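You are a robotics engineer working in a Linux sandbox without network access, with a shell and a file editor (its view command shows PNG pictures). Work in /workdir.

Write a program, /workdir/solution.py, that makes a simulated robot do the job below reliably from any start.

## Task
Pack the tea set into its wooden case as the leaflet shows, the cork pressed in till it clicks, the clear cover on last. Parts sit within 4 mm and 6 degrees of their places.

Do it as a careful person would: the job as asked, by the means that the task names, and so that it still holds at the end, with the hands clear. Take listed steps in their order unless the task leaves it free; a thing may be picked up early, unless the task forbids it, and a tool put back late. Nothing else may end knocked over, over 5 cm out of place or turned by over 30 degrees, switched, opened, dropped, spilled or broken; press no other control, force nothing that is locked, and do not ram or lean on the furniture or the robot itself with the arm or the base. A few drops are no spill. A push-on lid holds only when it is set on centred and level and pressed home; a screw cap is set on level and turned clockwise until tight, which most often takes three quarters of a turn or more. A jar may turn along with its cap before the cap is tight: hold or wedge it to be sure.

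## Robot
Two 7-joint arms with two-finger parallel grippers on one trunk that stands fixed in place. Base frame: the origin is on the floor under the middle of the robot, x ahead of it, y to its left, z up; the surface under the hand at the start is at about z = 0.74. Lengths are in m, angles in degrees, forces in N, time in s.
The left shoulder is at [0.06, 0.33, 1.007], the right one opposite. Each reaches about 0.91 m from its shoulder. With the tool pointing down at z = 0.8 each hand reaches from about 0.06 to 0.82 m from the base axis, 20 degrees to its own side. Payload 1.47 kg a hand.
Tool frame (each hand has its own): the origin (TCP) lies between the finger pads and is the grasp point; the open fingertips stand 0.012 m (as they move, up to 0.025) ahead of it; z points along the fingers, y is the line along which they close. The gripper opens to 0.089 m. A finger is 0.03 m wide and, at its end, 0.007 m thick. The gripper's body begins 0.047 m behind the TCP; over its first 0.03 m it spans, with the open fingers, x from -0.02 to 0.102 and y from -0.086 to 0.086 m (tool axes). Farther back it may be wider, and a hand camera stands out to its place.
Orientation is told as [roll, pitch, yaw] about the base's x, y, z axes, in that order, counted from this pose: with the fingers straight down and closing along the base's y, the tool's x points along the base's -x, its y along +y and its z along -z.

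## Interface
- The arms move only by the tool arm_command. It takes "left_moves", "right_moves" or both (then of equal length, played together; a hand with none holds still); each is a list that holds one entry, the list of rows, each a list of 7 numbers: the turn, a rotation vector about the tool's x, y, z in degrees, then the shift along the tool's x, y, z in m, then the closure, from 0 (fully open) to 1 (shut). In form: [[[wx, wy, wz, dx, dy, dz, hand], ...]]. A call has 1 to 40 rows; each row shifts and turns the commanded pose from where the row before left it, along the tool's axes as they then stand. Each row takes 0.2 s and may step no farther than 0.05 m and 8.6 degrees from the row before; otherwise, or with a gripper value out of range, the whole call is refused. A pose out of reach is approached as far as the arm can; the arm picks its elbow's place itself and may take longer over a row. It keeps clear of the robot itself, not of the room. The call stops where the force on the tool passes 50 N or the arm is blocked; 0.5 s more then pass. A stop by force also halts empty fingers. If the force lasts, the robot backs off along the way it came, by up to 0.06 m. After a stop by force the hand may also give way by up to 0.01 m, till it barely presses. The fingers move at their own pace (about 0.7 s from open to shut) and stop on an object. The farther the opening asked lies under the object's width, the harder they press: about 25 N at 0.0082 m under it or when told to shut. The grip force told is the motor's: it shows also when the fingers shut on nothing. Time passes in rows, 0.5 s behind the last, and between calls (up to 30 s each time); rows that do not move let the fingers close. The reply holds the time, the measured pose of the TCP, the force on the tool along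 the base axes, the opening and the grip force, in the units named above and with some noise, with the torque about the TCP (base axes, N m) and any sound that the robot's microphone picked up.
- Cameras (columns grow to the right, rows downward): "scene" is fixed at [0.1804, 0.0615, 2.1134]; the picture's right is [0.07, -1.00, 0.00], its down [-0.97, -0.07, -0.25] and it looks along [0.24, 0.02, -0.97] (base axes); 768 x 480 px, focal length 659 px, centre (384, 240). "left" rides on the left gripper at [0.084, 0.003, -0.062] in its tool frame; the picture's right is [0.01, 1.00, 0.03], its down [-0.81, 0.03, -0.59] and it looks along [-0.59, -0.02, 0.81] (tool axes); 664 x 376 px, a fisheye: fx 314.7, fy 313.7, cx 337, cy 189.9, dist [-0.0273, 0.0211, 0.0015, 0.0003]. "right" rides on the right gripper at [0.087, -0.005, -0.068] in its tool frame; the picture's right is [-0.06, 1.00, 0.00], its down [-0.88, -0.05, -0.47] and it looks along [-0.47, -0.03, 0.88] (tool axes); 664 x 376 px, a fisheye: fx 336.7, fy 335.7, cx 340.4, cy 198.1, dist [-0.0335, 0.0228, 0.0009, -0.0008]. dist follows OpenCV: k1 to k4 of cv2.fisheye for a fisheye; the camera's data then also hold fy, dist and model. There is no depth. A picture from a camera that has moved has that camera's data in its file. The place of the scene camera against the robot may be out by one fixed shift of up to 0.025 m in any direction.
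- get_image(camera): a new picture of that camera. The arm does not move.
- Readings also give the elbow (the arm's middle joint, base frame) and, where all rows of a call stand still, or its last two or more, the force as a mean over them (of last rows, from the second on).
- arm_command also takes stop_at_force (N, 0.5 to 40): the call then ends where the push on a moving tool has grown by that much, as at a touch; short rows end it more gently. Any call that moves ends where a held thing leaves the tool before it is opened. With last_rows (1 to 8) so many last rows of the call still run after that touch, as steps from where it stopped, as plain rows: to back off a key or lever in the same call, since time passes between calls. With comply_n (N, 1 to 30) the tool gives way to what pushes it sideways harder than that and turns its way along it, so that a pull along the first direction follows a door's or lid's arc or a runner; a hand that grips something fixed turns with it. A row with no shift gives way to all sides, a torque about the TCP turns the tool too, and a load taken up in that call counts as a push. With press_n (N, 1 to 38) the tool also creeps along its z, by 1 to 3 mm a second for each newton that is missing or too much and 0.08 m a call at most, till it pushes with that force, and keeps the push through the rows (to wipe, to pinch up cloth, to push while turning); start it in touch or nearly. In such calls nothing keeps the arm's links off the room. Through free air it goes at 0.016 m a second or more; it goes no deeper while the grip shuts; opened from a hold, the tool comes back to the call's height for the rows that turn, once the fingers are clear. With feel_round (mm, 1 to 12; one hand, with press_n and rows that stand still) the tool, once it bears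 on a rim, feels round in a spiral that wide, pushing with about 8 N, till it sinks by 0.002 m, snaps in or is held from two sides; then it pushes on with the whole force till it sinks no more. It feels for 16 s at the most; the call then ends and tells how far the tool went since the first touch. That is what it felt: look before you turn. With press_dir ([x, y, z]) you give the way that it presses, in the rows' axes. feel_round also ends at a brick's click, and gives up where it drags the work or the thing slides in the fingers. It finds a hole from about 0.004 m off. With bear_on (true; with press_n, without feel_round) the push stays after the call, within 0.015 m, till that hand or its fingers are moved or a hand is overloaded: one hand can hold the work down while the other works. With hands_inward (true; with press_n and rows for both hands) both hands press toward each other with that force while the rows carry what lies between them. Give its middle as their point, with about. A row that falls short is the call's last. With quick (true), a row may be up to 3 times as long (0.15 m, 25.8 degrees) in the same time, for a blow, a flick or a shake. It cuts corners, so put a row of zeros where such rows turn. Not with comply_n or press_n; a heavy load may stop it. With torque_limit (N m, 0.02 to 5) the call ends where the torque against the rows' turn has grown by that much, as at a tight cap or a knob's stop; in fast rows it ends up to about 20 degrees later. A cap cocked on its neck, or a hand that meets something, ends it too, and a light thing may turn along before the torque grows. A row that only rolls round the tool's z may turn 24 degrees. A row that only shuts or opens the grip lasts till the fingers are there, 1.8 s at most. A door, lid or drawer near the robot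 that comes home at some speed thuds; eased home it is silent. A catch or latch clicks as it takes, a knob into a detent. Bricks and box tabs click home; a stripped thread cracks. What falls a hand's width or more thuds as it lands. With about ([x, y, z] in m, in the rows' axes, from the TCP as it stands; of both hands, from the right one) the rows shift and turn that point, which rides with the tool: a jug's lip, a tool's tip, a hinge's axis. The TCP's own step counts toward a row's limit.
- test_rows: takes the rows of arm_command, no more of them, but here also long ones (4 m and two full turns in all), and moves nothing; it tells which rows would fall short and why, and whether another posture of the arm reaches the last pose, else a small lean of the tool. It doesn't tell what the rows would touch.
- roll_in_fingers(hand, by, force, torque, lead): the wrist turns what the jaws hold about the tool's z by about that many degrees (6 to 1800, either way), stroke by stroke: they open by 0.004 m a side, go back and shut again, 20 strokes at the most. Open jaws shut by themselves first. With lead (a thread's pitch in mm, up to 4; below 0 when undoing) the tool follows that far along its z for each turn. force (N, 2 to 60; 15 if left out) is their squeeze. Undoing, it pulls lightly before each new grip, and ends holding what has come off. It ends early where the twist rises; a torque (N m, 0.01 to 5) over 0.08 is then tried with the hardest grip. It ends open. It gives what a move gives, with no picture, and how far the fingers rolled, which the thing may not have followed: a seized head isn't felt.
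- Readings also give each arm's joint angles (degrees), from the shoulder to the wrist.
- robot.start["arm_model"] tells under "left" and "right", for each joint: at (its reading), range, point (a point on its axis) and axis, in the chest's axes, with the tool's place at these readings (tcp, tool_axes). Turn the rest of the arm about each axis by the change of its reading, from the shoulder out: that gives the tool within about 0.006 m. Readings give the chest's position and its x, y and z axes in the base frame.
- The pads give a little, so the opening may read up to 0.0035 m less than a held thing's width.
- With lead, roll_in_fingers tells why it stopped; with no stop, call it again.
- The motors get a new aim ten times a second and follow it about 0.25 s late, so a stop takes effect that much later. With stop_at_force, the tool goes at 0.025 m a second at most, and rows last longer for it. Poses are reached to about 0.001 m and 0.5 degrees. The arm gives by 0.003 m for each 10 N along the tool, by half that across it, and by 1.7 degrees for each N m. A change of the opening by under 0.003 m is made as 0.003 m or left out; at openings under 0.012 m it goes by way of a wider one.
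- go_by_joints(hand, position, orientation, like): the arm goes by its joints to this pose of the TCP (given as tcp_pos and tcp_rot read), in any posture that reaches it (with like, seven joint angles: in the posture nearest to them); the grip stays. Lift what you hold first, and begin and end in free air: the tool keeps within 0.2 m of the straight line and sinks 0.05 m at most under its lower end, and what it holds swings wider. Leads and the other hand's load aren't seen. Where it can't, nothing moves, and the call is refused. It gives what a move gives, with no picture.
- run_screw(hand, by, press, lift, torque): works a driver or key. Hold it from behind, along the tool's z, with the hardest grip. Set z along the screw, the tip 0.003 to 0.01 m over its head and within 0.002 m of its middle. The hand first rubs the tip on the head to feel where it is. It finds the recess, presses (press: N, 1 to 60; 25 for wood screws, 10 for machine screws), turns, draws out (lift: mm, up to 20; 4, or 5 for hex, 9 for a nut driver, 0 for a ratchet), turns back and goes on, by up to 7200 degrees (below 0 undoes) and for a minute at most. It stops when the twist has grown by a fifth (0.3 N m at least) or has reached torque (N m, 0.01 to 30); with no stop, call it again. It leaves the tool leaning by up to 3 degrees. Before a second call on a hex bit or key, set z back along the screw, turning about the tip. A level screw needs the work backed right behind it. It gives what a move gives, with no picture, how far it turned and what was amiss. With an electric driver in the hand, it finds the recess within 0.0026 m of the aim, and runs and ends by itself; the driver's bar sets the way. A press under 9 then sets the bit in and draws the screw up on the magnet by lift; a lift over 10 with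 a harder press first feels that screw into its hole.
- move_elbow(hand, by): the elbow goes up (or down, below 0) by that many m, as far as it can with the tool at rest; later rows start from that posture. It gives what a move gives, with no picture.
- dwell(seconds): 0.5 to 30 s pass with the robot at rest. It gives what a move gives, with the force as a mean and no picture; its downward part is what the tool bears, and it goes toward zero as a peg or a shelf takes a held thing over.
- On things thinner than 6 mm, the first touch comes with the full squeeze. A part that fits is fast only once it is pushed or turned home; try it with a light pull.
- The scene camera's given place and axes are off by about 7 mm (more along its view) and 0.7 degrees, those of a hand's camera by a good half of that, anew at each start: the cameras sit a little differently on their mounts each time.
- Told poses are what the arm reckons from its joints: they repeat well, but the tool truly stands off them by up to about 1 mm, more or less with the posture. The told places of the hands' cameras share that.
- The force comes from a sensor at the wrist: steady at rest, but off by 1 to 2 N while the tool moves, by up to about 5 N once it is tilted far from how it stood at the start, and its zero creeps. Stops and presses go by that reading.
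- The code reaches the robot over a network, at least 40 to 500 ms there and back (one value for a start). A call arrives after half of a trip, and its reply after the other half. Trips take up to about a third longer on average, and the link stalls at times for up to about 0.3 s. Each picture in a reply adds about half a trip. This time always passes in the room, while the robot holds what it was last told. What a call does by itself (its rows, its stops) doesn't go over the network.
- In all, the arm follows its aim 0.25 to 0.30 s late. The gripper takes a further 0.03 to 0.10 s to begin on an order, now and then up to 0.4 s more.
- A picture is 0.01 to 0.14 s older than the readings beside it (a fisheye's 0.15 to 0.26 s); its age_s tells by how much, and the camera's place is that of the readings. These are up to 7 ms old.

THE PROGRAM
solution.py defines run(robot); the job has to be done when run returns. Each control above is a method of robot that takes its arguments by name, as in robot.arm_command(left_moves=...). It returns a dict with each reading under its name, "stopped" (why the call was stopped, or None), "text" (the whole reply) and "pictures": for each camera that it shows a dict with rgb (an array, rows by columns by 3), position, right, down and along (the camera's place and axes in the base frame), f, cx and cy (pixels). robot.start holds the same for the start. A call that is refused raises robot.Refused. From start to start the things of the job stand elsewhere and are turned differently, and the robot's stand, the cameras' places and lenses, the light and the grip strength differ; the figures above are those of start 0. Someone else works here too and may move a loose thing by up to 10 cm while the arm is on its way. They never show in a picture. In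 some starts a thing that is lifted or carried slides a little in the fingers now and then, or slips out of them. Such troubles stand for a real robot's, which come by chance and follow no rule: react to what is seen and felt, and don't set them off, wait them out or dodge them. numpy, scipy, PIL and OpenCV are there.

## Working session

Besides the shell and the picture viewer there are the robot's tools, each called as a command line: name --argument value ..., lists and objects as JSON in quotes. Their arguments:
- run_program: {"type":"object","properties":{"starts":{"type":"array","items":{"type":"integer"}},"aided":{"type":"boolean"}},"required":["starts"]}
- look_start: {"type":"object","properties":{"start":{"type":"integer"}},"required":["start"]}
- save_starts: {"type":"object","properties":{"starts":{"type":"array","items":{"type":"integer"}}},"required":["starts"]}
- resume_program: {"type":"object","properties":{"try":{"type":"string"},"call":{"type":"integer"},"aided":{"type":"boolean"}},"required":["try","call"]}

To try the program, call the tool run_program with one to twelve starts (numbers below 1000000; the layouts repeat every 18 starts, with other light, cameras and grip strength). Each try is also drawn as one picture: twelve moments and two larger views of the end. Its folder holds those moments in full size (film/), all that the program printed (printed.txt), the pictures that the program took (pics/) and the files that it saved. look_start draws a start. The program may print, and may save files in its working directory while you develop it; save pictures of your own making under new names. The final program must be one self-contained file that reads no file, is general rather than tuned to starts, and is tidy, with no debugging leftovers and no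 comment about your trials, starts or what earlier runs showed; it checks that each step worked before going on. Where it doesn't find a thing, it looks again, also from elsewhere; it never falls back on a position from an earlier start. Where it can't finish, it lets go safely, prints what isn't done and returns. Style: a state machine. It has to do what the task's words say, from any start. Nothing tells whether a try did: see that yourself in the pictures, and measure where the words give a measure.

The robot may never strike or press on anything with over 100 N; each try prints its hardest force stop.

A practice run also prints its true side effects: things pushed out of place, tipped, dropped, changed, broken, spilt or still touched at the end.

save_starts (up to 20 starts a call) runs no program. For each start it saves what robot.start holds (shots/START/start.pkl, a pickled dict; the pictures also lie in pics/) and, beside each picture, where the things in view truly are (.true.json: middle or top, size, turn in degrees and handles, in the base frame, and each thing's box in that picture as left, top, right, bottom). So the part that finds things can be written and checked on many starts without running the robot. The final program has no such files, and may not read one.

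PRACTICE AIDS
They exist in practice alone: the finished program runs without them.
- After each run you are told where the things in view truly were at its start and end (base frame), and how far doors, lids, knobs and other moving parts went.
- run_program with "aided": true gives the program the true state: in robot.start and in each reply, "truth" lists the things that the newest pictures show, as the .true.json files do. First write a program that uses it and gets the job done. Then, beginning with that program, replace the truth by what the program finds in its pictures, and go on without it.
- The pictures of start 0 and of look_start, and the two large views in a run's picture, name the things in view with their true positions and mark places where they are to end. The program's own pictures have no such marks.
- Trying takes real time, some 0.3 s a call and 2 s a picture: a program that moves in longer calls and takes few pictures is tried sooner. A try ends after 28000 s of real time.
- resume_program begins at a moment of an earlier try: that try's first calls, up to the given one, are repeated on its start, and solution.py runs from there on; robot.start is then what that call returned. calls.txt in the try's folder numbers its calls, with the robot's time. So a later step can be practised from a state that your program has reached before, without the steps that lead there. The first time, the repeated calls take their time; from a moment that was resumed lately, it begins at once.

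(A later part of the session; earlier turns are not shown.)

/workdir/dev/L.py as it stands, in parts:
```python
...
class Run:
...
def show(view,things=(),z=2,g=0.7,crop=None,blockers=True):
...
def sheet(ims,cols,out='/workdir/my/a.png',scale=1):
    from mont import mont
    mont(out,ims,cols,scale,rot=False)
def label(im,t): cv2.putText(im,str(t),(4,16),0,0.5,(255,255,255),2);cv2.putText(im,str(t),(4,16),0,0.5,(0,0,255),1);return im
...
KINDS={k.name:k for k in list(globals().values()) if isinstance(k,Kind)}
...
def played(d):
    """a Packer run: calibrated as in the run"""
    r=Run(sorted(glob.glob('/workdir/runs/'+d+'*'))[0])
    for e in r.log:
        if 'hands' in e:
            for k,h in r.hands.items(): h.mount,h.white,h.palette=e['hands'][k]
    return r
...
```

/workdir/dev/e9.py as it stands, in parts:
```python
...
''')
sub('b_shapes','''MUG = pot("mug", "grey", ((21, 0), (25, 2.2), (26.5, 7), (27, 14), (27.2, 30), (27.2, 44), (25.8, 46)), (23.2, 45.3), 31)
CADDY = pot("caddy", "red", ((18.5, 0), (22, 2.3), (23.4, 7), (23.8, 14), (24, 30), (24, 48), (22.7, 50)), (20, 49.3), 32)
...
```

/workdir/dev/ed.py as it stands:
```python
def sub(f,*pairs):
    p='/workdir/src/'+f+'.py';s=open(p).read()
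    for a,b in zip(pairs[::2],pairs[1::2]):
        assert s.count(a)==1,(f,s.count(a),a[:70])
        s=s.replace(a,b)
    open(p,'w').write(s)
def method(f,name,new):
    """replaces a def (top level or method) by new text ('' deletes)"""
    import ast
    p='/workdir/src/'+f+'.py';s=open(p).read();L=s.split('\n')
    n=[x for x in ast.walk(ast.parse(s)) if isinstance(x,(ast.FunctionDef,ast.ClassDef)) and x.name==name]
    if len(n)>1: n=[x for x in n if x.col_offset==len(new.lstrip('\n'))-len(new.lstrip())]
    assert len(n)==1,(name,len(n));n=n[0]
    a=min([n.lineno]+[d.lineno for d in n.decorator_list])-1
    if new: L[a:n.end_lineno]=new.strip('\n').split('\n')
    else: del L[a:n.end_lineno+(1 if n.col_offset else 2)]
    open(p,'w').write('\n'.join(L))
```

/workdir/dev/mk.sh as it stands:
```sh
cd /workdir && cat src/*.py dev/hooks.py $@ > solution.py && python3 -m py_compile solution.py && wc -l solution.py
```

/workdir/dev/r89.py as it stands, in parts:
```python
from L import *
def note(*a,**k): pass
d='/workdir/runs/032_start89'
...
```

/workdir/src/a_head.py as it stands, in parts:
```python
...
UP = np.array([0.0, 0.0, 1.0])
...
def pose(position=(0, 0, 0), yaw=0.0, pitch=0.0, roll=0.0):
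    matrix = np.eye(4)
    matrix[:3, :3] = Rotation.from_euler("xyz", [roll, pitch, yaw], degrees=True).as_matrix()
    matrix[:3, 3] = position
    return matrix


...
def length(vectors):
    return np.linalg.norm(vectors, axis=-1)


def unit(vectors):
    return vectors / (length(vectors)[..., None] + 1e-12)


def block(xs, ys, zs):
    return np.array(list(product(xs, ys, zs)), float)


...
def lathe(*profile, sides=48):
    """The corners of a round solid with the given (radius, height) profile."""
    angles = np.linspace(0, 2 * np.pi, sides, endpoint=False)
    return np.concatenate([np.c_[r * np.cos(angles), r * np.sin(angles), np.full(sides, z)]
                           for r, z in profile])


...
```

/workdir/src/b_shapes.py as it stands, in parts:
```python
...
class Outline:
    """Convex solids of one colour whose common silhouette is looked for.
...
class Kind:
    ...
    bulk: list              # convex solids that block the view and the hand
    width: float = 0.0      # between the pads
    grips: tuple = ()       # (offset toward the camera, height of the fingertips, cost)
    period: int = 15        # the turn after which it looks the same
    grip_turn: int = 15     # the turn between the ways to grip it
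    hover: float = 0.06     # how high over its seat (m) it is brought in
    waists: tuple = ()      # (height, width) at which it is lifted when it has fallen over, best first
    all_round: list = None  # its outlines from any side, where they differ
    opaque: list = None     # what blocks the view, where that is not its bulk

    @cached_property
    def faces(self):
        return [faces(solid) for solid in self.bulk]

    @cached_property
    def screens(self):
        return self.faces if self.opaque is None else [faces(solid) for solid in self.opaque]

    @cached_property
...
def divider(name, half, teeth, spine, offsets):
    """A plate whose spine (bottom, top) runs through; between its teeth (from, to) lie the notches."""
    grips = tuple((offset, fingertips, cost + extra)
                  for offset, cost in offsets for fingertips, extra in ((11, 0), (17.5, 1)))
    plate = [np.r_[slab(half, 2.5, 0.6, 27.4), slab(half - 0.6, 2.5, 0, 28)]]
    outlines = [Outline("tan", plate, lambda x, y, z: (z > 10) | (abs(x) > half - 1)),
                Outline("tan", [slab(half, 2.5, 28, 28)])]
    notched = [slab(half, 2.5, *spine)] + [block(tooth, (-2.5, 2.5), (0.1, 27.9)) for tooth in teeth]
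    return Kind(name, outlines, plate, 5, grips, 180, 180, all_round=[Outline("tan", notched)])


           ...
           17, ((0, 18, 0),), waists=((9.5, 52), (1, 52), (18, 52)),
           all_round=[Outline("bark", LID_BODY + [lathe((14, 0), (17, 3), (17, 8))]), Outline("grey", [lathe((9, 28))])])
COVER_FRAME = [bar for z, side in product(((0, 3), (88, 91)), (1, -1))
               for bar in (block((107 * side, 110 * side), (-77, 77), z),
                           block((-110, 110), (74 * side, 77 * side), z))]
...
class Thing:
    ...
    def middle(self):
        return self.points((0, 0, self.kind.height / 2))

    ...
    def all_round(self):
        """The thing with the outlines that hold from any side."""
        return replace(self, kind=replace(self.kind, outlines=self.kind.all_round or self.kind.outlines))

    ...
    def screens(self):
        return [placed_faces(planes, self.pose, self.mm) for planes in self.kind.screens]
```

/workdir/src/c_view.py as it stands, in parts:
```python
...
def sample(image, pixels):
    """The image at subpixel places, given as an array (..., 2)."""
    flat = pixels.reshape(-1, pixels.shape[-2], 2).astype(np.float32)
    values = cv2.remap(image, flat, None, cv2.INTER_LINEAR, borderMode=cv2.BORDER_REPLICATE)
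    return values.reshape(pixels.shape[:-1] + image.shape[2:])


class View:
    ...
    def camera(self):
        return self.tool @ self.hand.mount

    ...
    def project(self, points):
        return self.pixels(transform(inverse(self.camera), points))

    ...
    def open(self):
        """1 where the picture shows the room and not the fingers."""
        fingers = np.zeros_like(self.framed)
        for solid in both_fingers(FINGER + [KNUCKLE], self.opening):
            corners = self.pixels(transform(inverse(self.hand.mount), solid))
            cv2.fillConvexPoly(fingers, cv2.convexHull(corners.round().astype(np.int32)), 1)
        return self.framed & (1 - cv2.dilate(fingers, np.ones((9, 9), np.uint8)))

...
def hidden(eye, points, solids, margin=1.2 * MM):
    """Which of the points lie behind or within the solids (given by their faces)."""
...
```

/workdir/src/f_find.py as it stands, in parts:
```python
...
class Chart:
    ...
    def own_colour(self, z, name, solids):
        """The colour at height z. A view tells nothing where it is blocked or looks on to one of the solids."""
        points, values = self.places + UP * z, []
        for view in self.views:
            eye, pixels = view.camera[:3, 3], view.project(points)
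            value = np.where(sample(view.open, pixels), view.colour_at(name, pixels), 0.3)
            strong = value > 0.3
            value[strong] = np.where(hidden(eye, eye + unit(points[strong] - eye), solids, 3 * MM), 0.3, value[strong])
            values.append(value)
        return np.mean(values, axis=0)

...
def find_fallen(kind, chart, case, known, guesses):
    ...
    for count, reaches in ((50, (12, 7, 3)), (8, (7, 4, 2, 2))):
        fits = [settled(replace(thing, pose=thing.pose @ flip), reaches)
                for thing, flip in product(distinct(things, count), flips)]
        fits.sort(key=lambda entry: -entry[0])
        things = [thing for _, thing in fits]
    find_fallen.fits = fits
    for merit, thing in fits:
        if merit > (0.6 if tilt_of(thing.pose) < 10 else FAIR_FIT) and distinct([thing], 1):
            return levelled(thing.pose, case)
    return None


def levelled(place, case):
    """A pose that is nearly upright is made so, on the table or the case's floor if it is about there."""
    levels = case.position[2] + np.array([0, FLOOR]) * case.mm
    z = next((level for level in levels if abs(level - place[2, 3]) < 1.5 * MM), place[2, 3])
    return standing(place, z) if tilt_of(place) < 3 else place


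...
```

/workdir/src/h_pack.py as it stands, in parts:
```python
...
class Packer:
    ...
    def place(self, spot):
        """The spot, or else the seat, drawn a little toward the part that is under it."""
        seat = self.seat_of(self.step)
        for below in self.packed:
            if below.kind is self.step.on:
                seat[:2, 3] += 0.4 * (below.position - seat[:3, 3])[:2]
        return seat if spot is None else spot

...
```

View /workdir/my/a.png

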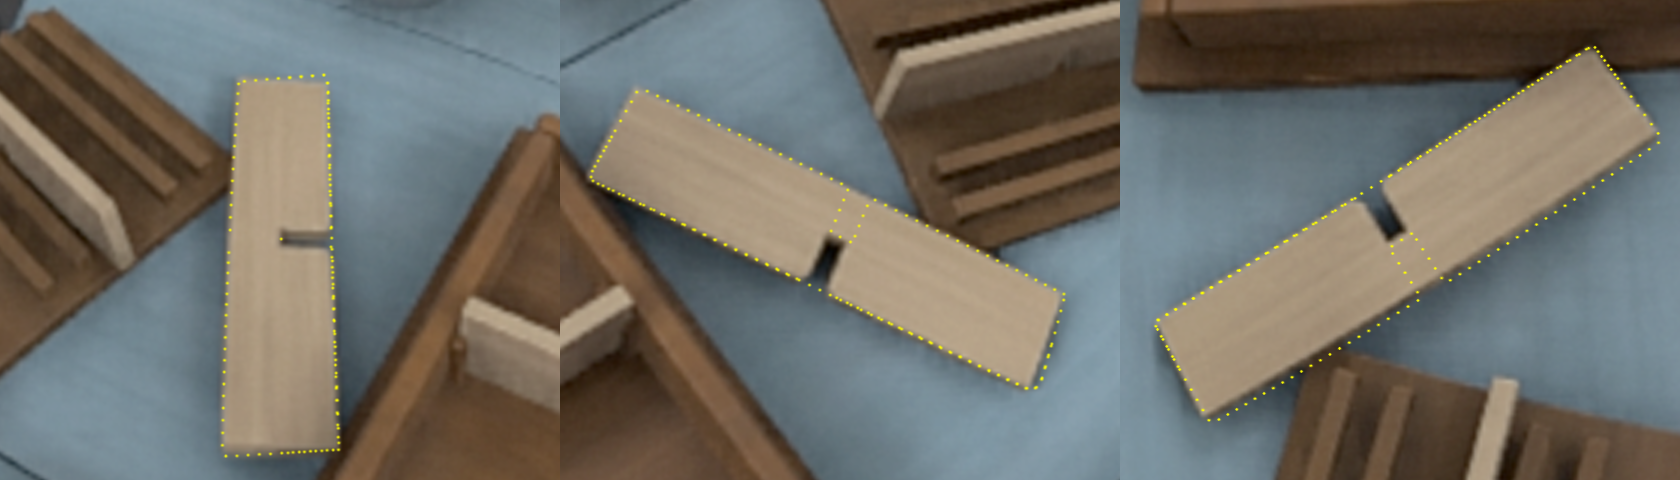

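```bash
cd /workdir/dev; cp -r ../src src_032; python3 - <<'E'
from ed import *
sub('b_shapes',
'''    opaque: list = None     # what blocks the view, where that is not its bulk
''','''    opaque: list = None     # what blocks the view, where that is not its bulk
    notches: list = None    # points within its notches
''',
'''    return Kind(name, outlines, plate, 5, grips, 180, 180, all_round=[Outline("tan", notched)])
''','''    notches = block([(before[1] + after[0]) / 2 for before, after in zip(teeth, teeth[1:])], (0,),
                    28 - np.mean(spine) + np.arange(-4, 5, 2))
    return Kind(name, outlines, plate, 5, grips, 180, 180, all_round=[Outline("tan", notched)], notches=notches)
''')
sub('f_find',
'''            return levelled(thing.pose, case)
    return None
''','''            return levelled(by_notches(thing, chart.views, known) if kind in DIVIDERS else thing.pose, case)
    return None


def by_notches(plate, views, others):
    """A divider's pose, or that turned over: the one that has the notches where the wood shows gaps."""
    blockers = [solid for other in others for solid in other.screens()]

    def gaps(place):
        rows = plate.kind.notches[:, None] + block((-10, 10, -2, 0, 2), (0,), (0,))
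        points, contrasts = replace(plate, pose=place).points(rows), []
        for view in views:
            pixels = view.project(points)
            shades = np.log(sample(view.rgb, pixels) + 6.0)
            contrast = length(shades[:, :2, None] - shades[:, None, 2:]).min(axis=1).max(axis=1)
            shown = sample(view.open, pixels).all(axis=1) & ~hidden(view.camera[:3, 3], points.mean(axis=1), blockers)
            contrasts.append(shown * np.minimum(contrast, 1))
        note("gaps", np.mean(contrasts), place[2, 2])
        return np.mean(contrasts)

    turned = plate.pose @ pose(UP * plate.kind.height * plate.mm, roll=180)
    return max(plate.pose, turned, key=lambda place: gaps(place) + 0.05 * place[2, 2])
''')
E
sed -i 's/def note(\*a,\*\*k): pass/def note(*a,**k): print(*a) if a[0]=="gaps" else 0\nimport L;L.note=note/' r89.py; python3 r89.py | head -4
grep -n "def search_fallen" -A26 ../src/h_pack.py; grep -n "def transform" -A4 ../src/a_head.py; cat xk.py; cat x4.py | head -60; cat slips.py
```

```text
gaps 0.023085280155495807 0.02653485466112083
gaps 1.0 -0.02653485466112095
0.717 [0.48  0.074 0.757] [ 0.489 -0.872  0.027] [ 0.871  0.485 -0.081]
0.707 [0.48  0.074 0.757] [ 0.489 -0.872  0.026] [-0.871 -0.485  0.08 ]
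367:    def search_fallen(self):
368-        """Looks from three sides for a part that may lie anywhere and any way up."""
369-        part, hand = self.part, self.hand
370-        hand.set_opening(FULL_OPENING, wait=False)
371-        position = np.r_[part.middle()[:2], self.case.position[2] + part.kind.height * part.mm + 0.13]
372-        solids, views = solids_near(self.others, position), []
373-        for roll in sorted((-120, 0, 120), reverse=bool(hand.roll > 0)):
374-            tool = pose(position, hand.bearing(position)[0] + roll - 180) @ FINGERS_DOWN
375-            free = clearance(transform(tool, hand_points(FULL_OPENING)), solids) > 0.02
376-            self.move_over(tool if free else at_height(tool, self.SURVEY_HEIGHT))
377-            views.append(hand.look())
378-        self.follow_case(views[-1])
379-        self.step.thing = None
380-        guesses = [guess for guess in (self.seat_of(self.step), part.home) if guess is not None]
381-        place = find_fallen(part.kind, Chart(views, position, (0.2, 0.2), 3 * MM), self.case, self.others, guesses)
382-        note("FALLEN", place is not None, round(find_fallen.fits[0][0], 2))
383-        if place is None:
384-            self.things, self.part = self.others, None
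385-            return self.survey
386-        part.pose = place
387-        note("check fallen")
388-        return self.choose
389-
390-    def search_case(self):
391-        """Looks for the case after someone has moved it."""
392-        case = self.case
393-        self.use(self.hand)
54:def transform(matrix, points):
55-    return np.asarray(points) @ matrix[:3, :3].T + matrix[:3, 3]
56-
57-
58-def shifted(matrix, shift):
_STARTS = {0: [0.5025, 0.4114, 1.0115, 0.4629, -0.0065, 0.9794, 0.3147], 1: [0.3075, 0.4529, 0.9918, 0.4627, 0.0052, 1.0824, 0.3589], 2: [0.3651, 0.5265, 1.0828, 0.4615, 0.0382, 1.0123, 0.3489], 3: [0.4458, 0.4603, 1.0125, 0.4629, -0.0045, 1.0201, 0.3506], 4: [0.4137, 0.4465, 1.08, 0.3895, 0.0434, 1.0728, 0.32880000000000004], 5: [0.3732, 0.2735, 1.0877, 0.3881, -0.0527, 1.0509, 0.32980000000000004], 6: [0.4518, 0.2844, 0.9782, 0.4414, -0.139, 1.0366, 0.3533], 7: [0.1898, 0.7092, 0.994, 0.5012, 0.0153, 1.0072, 0.3162], 8: [0.3761, 0.4556, 1.0858, 0.3855, 0.0664, 1.0807, 0.3503], 9: [0.4265, 0.3807, 1.0244, 0.4618, -0.0341, 1.0377, 0.3504], 10: [0.409, 0.2179, 1.0751, 0.3848, -0.0724, 1.0559, 0.32030000000000003], 11: [0.3605, 0.5206, 1.068, 0.4548, 0.0842, 1.0332, 0.3476], 12: [0.4712, 0.4343, 0.9918, 0.4623, 0.0244, 0.9934, 0.35710000000000003], 13: [0.3712, 0.5073, 1.0847, 0.4615, 0.0377, 0.9885, 0.3236], 14: [0.4201, 0.3296, 1.0089, 0.4609, -0.0417, 1.015, 0.3281], 15: [0.3551, 0.4633, 1.0908, 0.4588, 0.061, 0.9861, 0.3439], 16: [0.3632, 0.4652, 1.093, 0.4622, 0.017, 1.0724, 0.3476], 17: [0.3809, 0.0907, 1.077, 0.5585, -0.3262, 1.0116, 0.3552], 18: [0.3815, 0.3826, 1.0707, 0.4566, -0.0732, 0.9848, 0.3424], 19: [0.3823, 0.4711, 1.0095, 0.3838, 0.0772, 1.0589, 0.3317], 20: [0.3784, 0.49, 1.0828, 0.463, 0.0202, 0.9783, 0.3306], 21: [0.3975, 0.3969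, 1.0893, 0.39, -0.0327, 1.071, 0.331], 22: [0.284, 0.4017, 1.013, 0.4627, 0.0146, 0.9976, 0.317], 23: [0.451, 0.3444, 1.0514, 0.506, -0.0887, 1.017, 0.30689999999999995], 24: [0.4613, 0.2675, 0.995, 0.4385, -0.148, 0.9849, 0.333], 25: [0.1894, 0.7087, 0.9845, 0.537, 0.0131, 0.9841, 0.3175], 26: [0.4077, 0.4939, 1.0644, 0.4627, 0.0132, 1.0899, 0.35669999999999996], 27: [0.4635, 0.4429, 1.0441, 0.4533, -0.0973, 1.018, 0.3267], 28: [0.428, 0.319, 1.0484, 0.495, -0.09, 1.0227, 0.3177], 29: [0.4376, 0.4995, 1.0487, 0.3895, 0.0407, 1.0713, 0.3425], 30: [0.4464, 0.4598, 0.9898, 0.4629, 0.0037, 0.9872, 0.3495], 31: [0.3679, 0.5513, 0.9874, 0.4616, 0.0371, 1.0083, 0.3547], 32: [0.4736, 0.4422, 1.0888, 0.385, -0.07, 1.0769, 0.334], 33: [0.3726, 0.5214, 1.0897, 0.4619, 0.0295, 1.0492, 0.3291], 34: [0.3988, 0.4295, 1.0796, 0.4624, 0.0148, 1.0287, 0.3195], 35: [0.4413, 0.1398, 1.0438, 0.4055, -0.2227, 1.0428, 0.3503], 36: [0.4452, 0.4134, 1.033, 0.4605, -0.0511, 0.9933, 0.32580000000000003], 37: [0.4168, 0.4872, 1.0142, 0.5183, 0.0086, 0.9834, 0.33030000000000004], 38: [0.1866, 0.71, 1.0626, 0.4605, 0.045, 0.9935, 0.3552], 39: [0.4576, 0.448, 1.0201, 0.4624, -0.0212, 1.0686, 0.32339999999999997], 40: [0.362, 0.4991, 1.0942, 0.4627, -0.008, 1.0914, 0.3374], 41: [0.3813, 0.2625, 1.0883, 0.4592, -0.0623, 1.0054, 0.3346], 42: [0.385, 0.2568, 1.084, 0.4885, -0.1607, 0.9822, 0.33080000000000004], 43: [0.1889, 0.7095, 1.0913, 0.4622, 0.0097, 1.0776, 0.321], 44: [0.3541, 0.5025, 1.0577, 0.4571, 0.0725, 0.9896, 0.3462], 45: [0.3858, 0.3695, 1.0741, 0.4619, -0.0313, 0.9894, 0.3192], 46: [0.3892, 0.2504, 1.0831, 0.4566, -0.0769, 1.0218, 0.3549], 47: [0.4556, 0.4805, 0.994, 0.39, 0.0363, 1.053, 0.3461], 48: [0.4386, 0.4674, 1.0324, 0.3906, -0.0264, 1.0636, 0.339], 49: [0.3506, 0.4182, 1.0152, 0.3905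, 0.0283, 1.0776, 0.3323], 50: [0.3749, 0.2712, 1.0889, 0.4622, -0.0298, 1.0197, 0.3349], 51: [0.367, 0.5252, 1.0879, 0.3889, 0.0478, 1.0595, 0.3342], 52: [0.3606, 0.5293, 1.0921, 0.4626, 0.0193, 1.0634, 0.3569], 53: [0.4424, 0.1375, 1.0355, 0.4189, -0.1975, 1.0904, 0.32830000000000004], 54: [0.4562, 0.4141, 0.9891, 0.3887, -0.0485, 1.0609, 0.3336], 55: [0.4378, 0.483, 1.0636, 0.3887, 0.0485, 1.067, 0.3404], 56: [0.4329, 0.4984, 1.0649, 0.4621, 0.0228, 1.0166, 0.3551], 57: [0.4356, 0.3706, 1.0001, 0.5412, -0.0403, 1.0292, 0.3442]}
def _number(robot): s = robot.start; return min(_STARTS, key=lambda n: length(np.r_[s['left_tcp_pos'], s['right_tcp_pos'], s['pictures']['left']['f'] / 1000] - _STARTS[n]))
# recovery test: a part is let go once during the carry (or the belief about the case is shifted)
_rng = np.random.default_rng()
_carry = Packer.carry
def _drop_carry(self):
    hand, part = self.hand, self.part
    if not hasattr(self, '_set'):
        self._set = dict(_PLANS[_number(self.robot)]); last = max(self._set)
        if last < 12:
            for s in self.steps[last + 1:]: s.done = True
    i = self.steps.index(self.step)
    if not self.seating or i not in self._set: return _carry(self)
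    how = self._set.pop(i)
    if how == 'case':
        self.move_case(shifted(self.case.pose @ pose(yaw=8), (-0.03, 0.06, 0))); note("DROP case belief"); return _carry(self)
    self.tries = 0
    goal = self.put_pose(part.kind.hover); Z = []
    if isinstance(how, tuple):      # lay it over on a free spot of the table
        tilt = {CUP: 79, INFUSER: 77, LID: 135}.get(part.kind, 90); other = [h for h in self.hands if h is not hand][0]; G = None
        global takes
        tk = takes; takes = lambda H, *a: tk([other] if len(H) == 2 else H, *a)
        for spot, heading in product(self.free_spots(), (how[0], -how[0], 90, -90)):
            L = pose(spot[:3, 3], heading, tilt) @ pose((0, 0, -part.kind.height / 2 * part.mm))
            L = raised(L, spot[2, 3] - transform(L, part.kind.corners * part.mm)[:, 2].min())
            G = G or plan_handover(self.hands, replace(part, pose=L), spot, self.others)
            if G: break
        takes = tk
        if not G: note("DROP no plan"); return _carry(self)
        hand.travel(G.spot @ G.then.hold, 1.0)
        other.set_opening(G.opening, wait=False)
        T = G.spot @ G.hold
        other.travel(backed(T, 0.15), other.aim[2, 3]); other.go(backed(T, 0.06)); other.feel(T, 6, 5 * MM); other.set_opening(0)
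        hand.let_go(hand.opening + 0.012, 0.12); hand.park()
        T = other.eased(L @ G.hold)[0]
        other.travel(raised(T, 0.03), 1.0); other.feel(raised(T, -0.004), 3, 2 * MM); other.let_go(G.opening, 0.06); other.set_opening(0)
        self.hand = other; part.pose = L
        note("DROP", part.kind.name, how); raise Trouble("test drop")
    hand.travel = lambda g, z: Z.append(z); self.move_over(goal); del hand.travel
    poses = hand.through(hand.arc(goal, Z[0]) + [goal] * 4)
    k = next((i for i, p in enumerate(poses) if length((p - goal)[:2, 3]) < how), len(poses) - 2)
    rows = []
    for i, g in enumerate(poses[:k + 3]):
        s = step_between(hand.aim, g); hand.aim = g
        rows.append([float(v) for v in (*s[3:], *s[:3], 1 if i < k else 1 - max(hand.opening + 0.005, 0.012) / FULL_OPENING)])
    for i in range(-len(rows) % 40 and len(rows) % 40 - 40, len(rows), 40):
        hand.read(self.robot.arm_command(**{f"{hand.side}_moves": [rows[max(i, 0):i + 40]]}))
    hand.held = None; hand.aim = hand.tool; hand.set_opening(0)
    note("DROP", part.kind.name, how); raise Trouble("test drop")
Packer.carry = _drop_carry
_FORCE = []
_ch = Packer.choose_handover; _lg = lifting_grips
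def _choose_handover(self):
    global lifting_grips
    how = _PLANS[_number(self.robot)].get(self.steps.index(self.step))
    if isinstance(how, tuple) and len(how) > 1 and self.step not in _FORCE and tilt_of(self.part.pose) > 45:
        _FORCE.append(self.step)
        if how[1] == 'E': lifting_grips = lambda t, e=False: [g for g in _lg(t, True) if abs(g[1] - t.kind.height * t.mm) < 1e-6]
        self.grasp = plan_shift(self.hands, self.part, self.free_spots(), self.others); lifting_grips = _lg
        note("FORCED", how[1], bool(self.grasp))
        if self.grasp: return self.approach
    return _ch(self)
from L import *
for d in sorted(glob.glob('/workdir/runs/'+sys.argv[1]+'*/log.pkl')):
    s,log=pickle.load(open(d,'rb'));g=None;k=0
    for i,e in enumerate(log):
        if e['call']=='arm_command': last=e
        if e['call']=='note' and e['text'].startswith('grip') and 'world' in e: g=last;w=e['world'][e['part']];c=e['world'][0][1];k+=1
        if 'left the tool' in str(e.get('stopped')) and g and 'side' in e:
            h=e['side'];p=np.array(e[h+'_tcp_pos']);q=np.array(g[h+'_tcp_pos'])
            A=[a for x in log[i:i+30] for a in x.get('truth') or [] if NAMES.get(a['name']) is KINDS[w[0]]]
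            a=min(A,key=lambda a:length(p[:2]-a['centre'][:2])) if A else None
            print(d[14:-8],e['n'],w[0],'pick#',k,e['stack'][0],e['stopped'][11:18],'dt %.1f'%(e['t']-g['t']),'moved',(1000*(p-q)).round(0),'case d %.0f'%(1000*length(p[:2]-c[:2,3])),a and ('tilt',a['tilt'],(1000*transform(inverse(c),a['centre'])).round(0)))
```

```bash
cd /workdir/dev; cat > n1.py <<'E'
import L
from L import *
G=[]
L.note=lambda *a,**k: G.append(a[1:]) if a[0]=='gaps' else 0
ims=[]
for f in sorted(glob.glob('/workdir/runs/0*/log.pkl')):
    s,log=pickle.load(open(f,'rb'))
    E=[(i,e) for i,e in enumerate(log) if e['call']=='note' and e['text']=='check fallen' and 'divider' in e['world'][e['part']][0]]
    if not E: continue
    r=played(f.split('/')[-2]+'/') if False else None
    r=Run(os.path.dirname(f))
    for e in r.log:
        if 'hands' in e:
            for k,h in r.hands.items(): h.mount,h.white,h.palette=e['hands'][k]
    for i,e in E:
        V=[r.view(x['n']) for x in log[:i] if x['call']=='get_image'and 'search_fallen' in x['stack']][-3:]
        T=[Thing(KINDS[a],p,mm) for a,p,mm in e['world']];part=T.pop(e['part']);G.clear()
        part.pose=by_notches(part,V,T)
        print(f.split('/')[-2],part.kind.name,np.round(G,2).tolist())
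        v=max(V,key=lambda v:abs(unit(v.camera[:3,3]-part.middle())@part.pose[:3,1])*sample(v.open,v.project(part.middle()[None]))[0])
        ims.append(label(show(v,[part.all_round()],z=1.5,crop=(320,280)),f.split('/')[-2]))
sheet(ims,5)
E
python3 n1.py
```

```text
021_start28 long divider [[0.75, 0.92], [0.46, -0.92]]
021_start28 long divider [[0.85, 0.99], [0.1, -0.99]]
021_start28 short divider [[0.95, -0.31], [0.02, 0.31]]
021_start28 short divider [[0.0, 0.64], [0.02, -0.64]]
021_start33 long divider [[1.0, -0.23], [0.04, 0.23]]
021_start33 short divider [[0.0, 1.0], [0.0, -1.0]]
```

View /workdir/my/a.png

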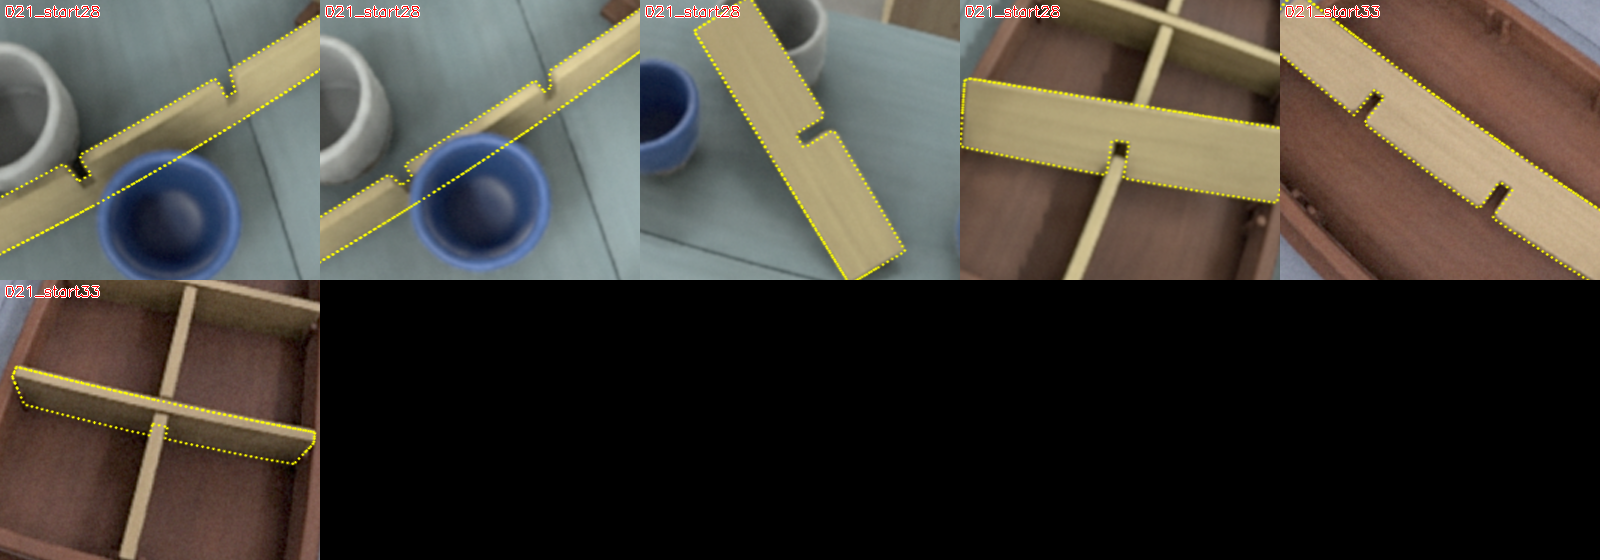

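```bash
cd /workdir/dev; python3 - <<'E'
from ed import *
sub('f_find',
'''            pixels = view.project(points)
            shades''','''            eye, pixels = view.camera[:3, 3], view.project(points)
            shades''',
'''            shown = sample(view.open, pixels).all(axis=1) & ~hidden(view.camera[:3, 3], points.mean(axis=1), blockers)
            contrasts.append(shown * np.minimum(contrast, 1))
''','''            shown = sample(view.open, pixels).all(axis=1) & ~hidden(eye, points.mean(axis=1), blockers)
            face_on = (unit(eye - points.mean(axis=1)) @ place[:3, 1]) ** 2
            contrasts.append(shown * face_on * np.minimum(contrast, 1))
''','gaps(place) + 0.05 * place[2, 2]','gaps(place) + 0.03 * place[2, 2]')
sub('b_shapes','''           all_round=[Outline("bark", LID_BODY + [lathe((14, 0), (17, 3), (17, 8))]), Outline("grey", [lathe((9, 28))])])
''','''           all_round=[Outline("bark", LID_BODY + [lathe((14, 0), (17, 3), (17, 8))]),
                      Outline("grey", [lathe((9, 28))])])
''')
E
python3 n1.py; python3 r89.py | head -2; sh mk.sh
```

```text
021_start28 long divider [[0.14, 0.92], [0.03, -0.92]]
021_start28 long divider [[0.07, 0.99], [0.01, -0.99]]
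021_start28 short divider [[0.71, -0.31], [0.02, 0.31]]
021_start28 short divider [[0.0, 0.64], [0.01, -0.64]]
021_start33 long divider [[0.74, -0.23], [0.03, 0.23]]
021_start33 short divider [[0.0, 1.0], [0.0, -1.0]]
gaps 0.017749561945543557 0.02653485466112083
gaps 0.7737060652120938 -0.02653485466112095
2080 solution.py
```

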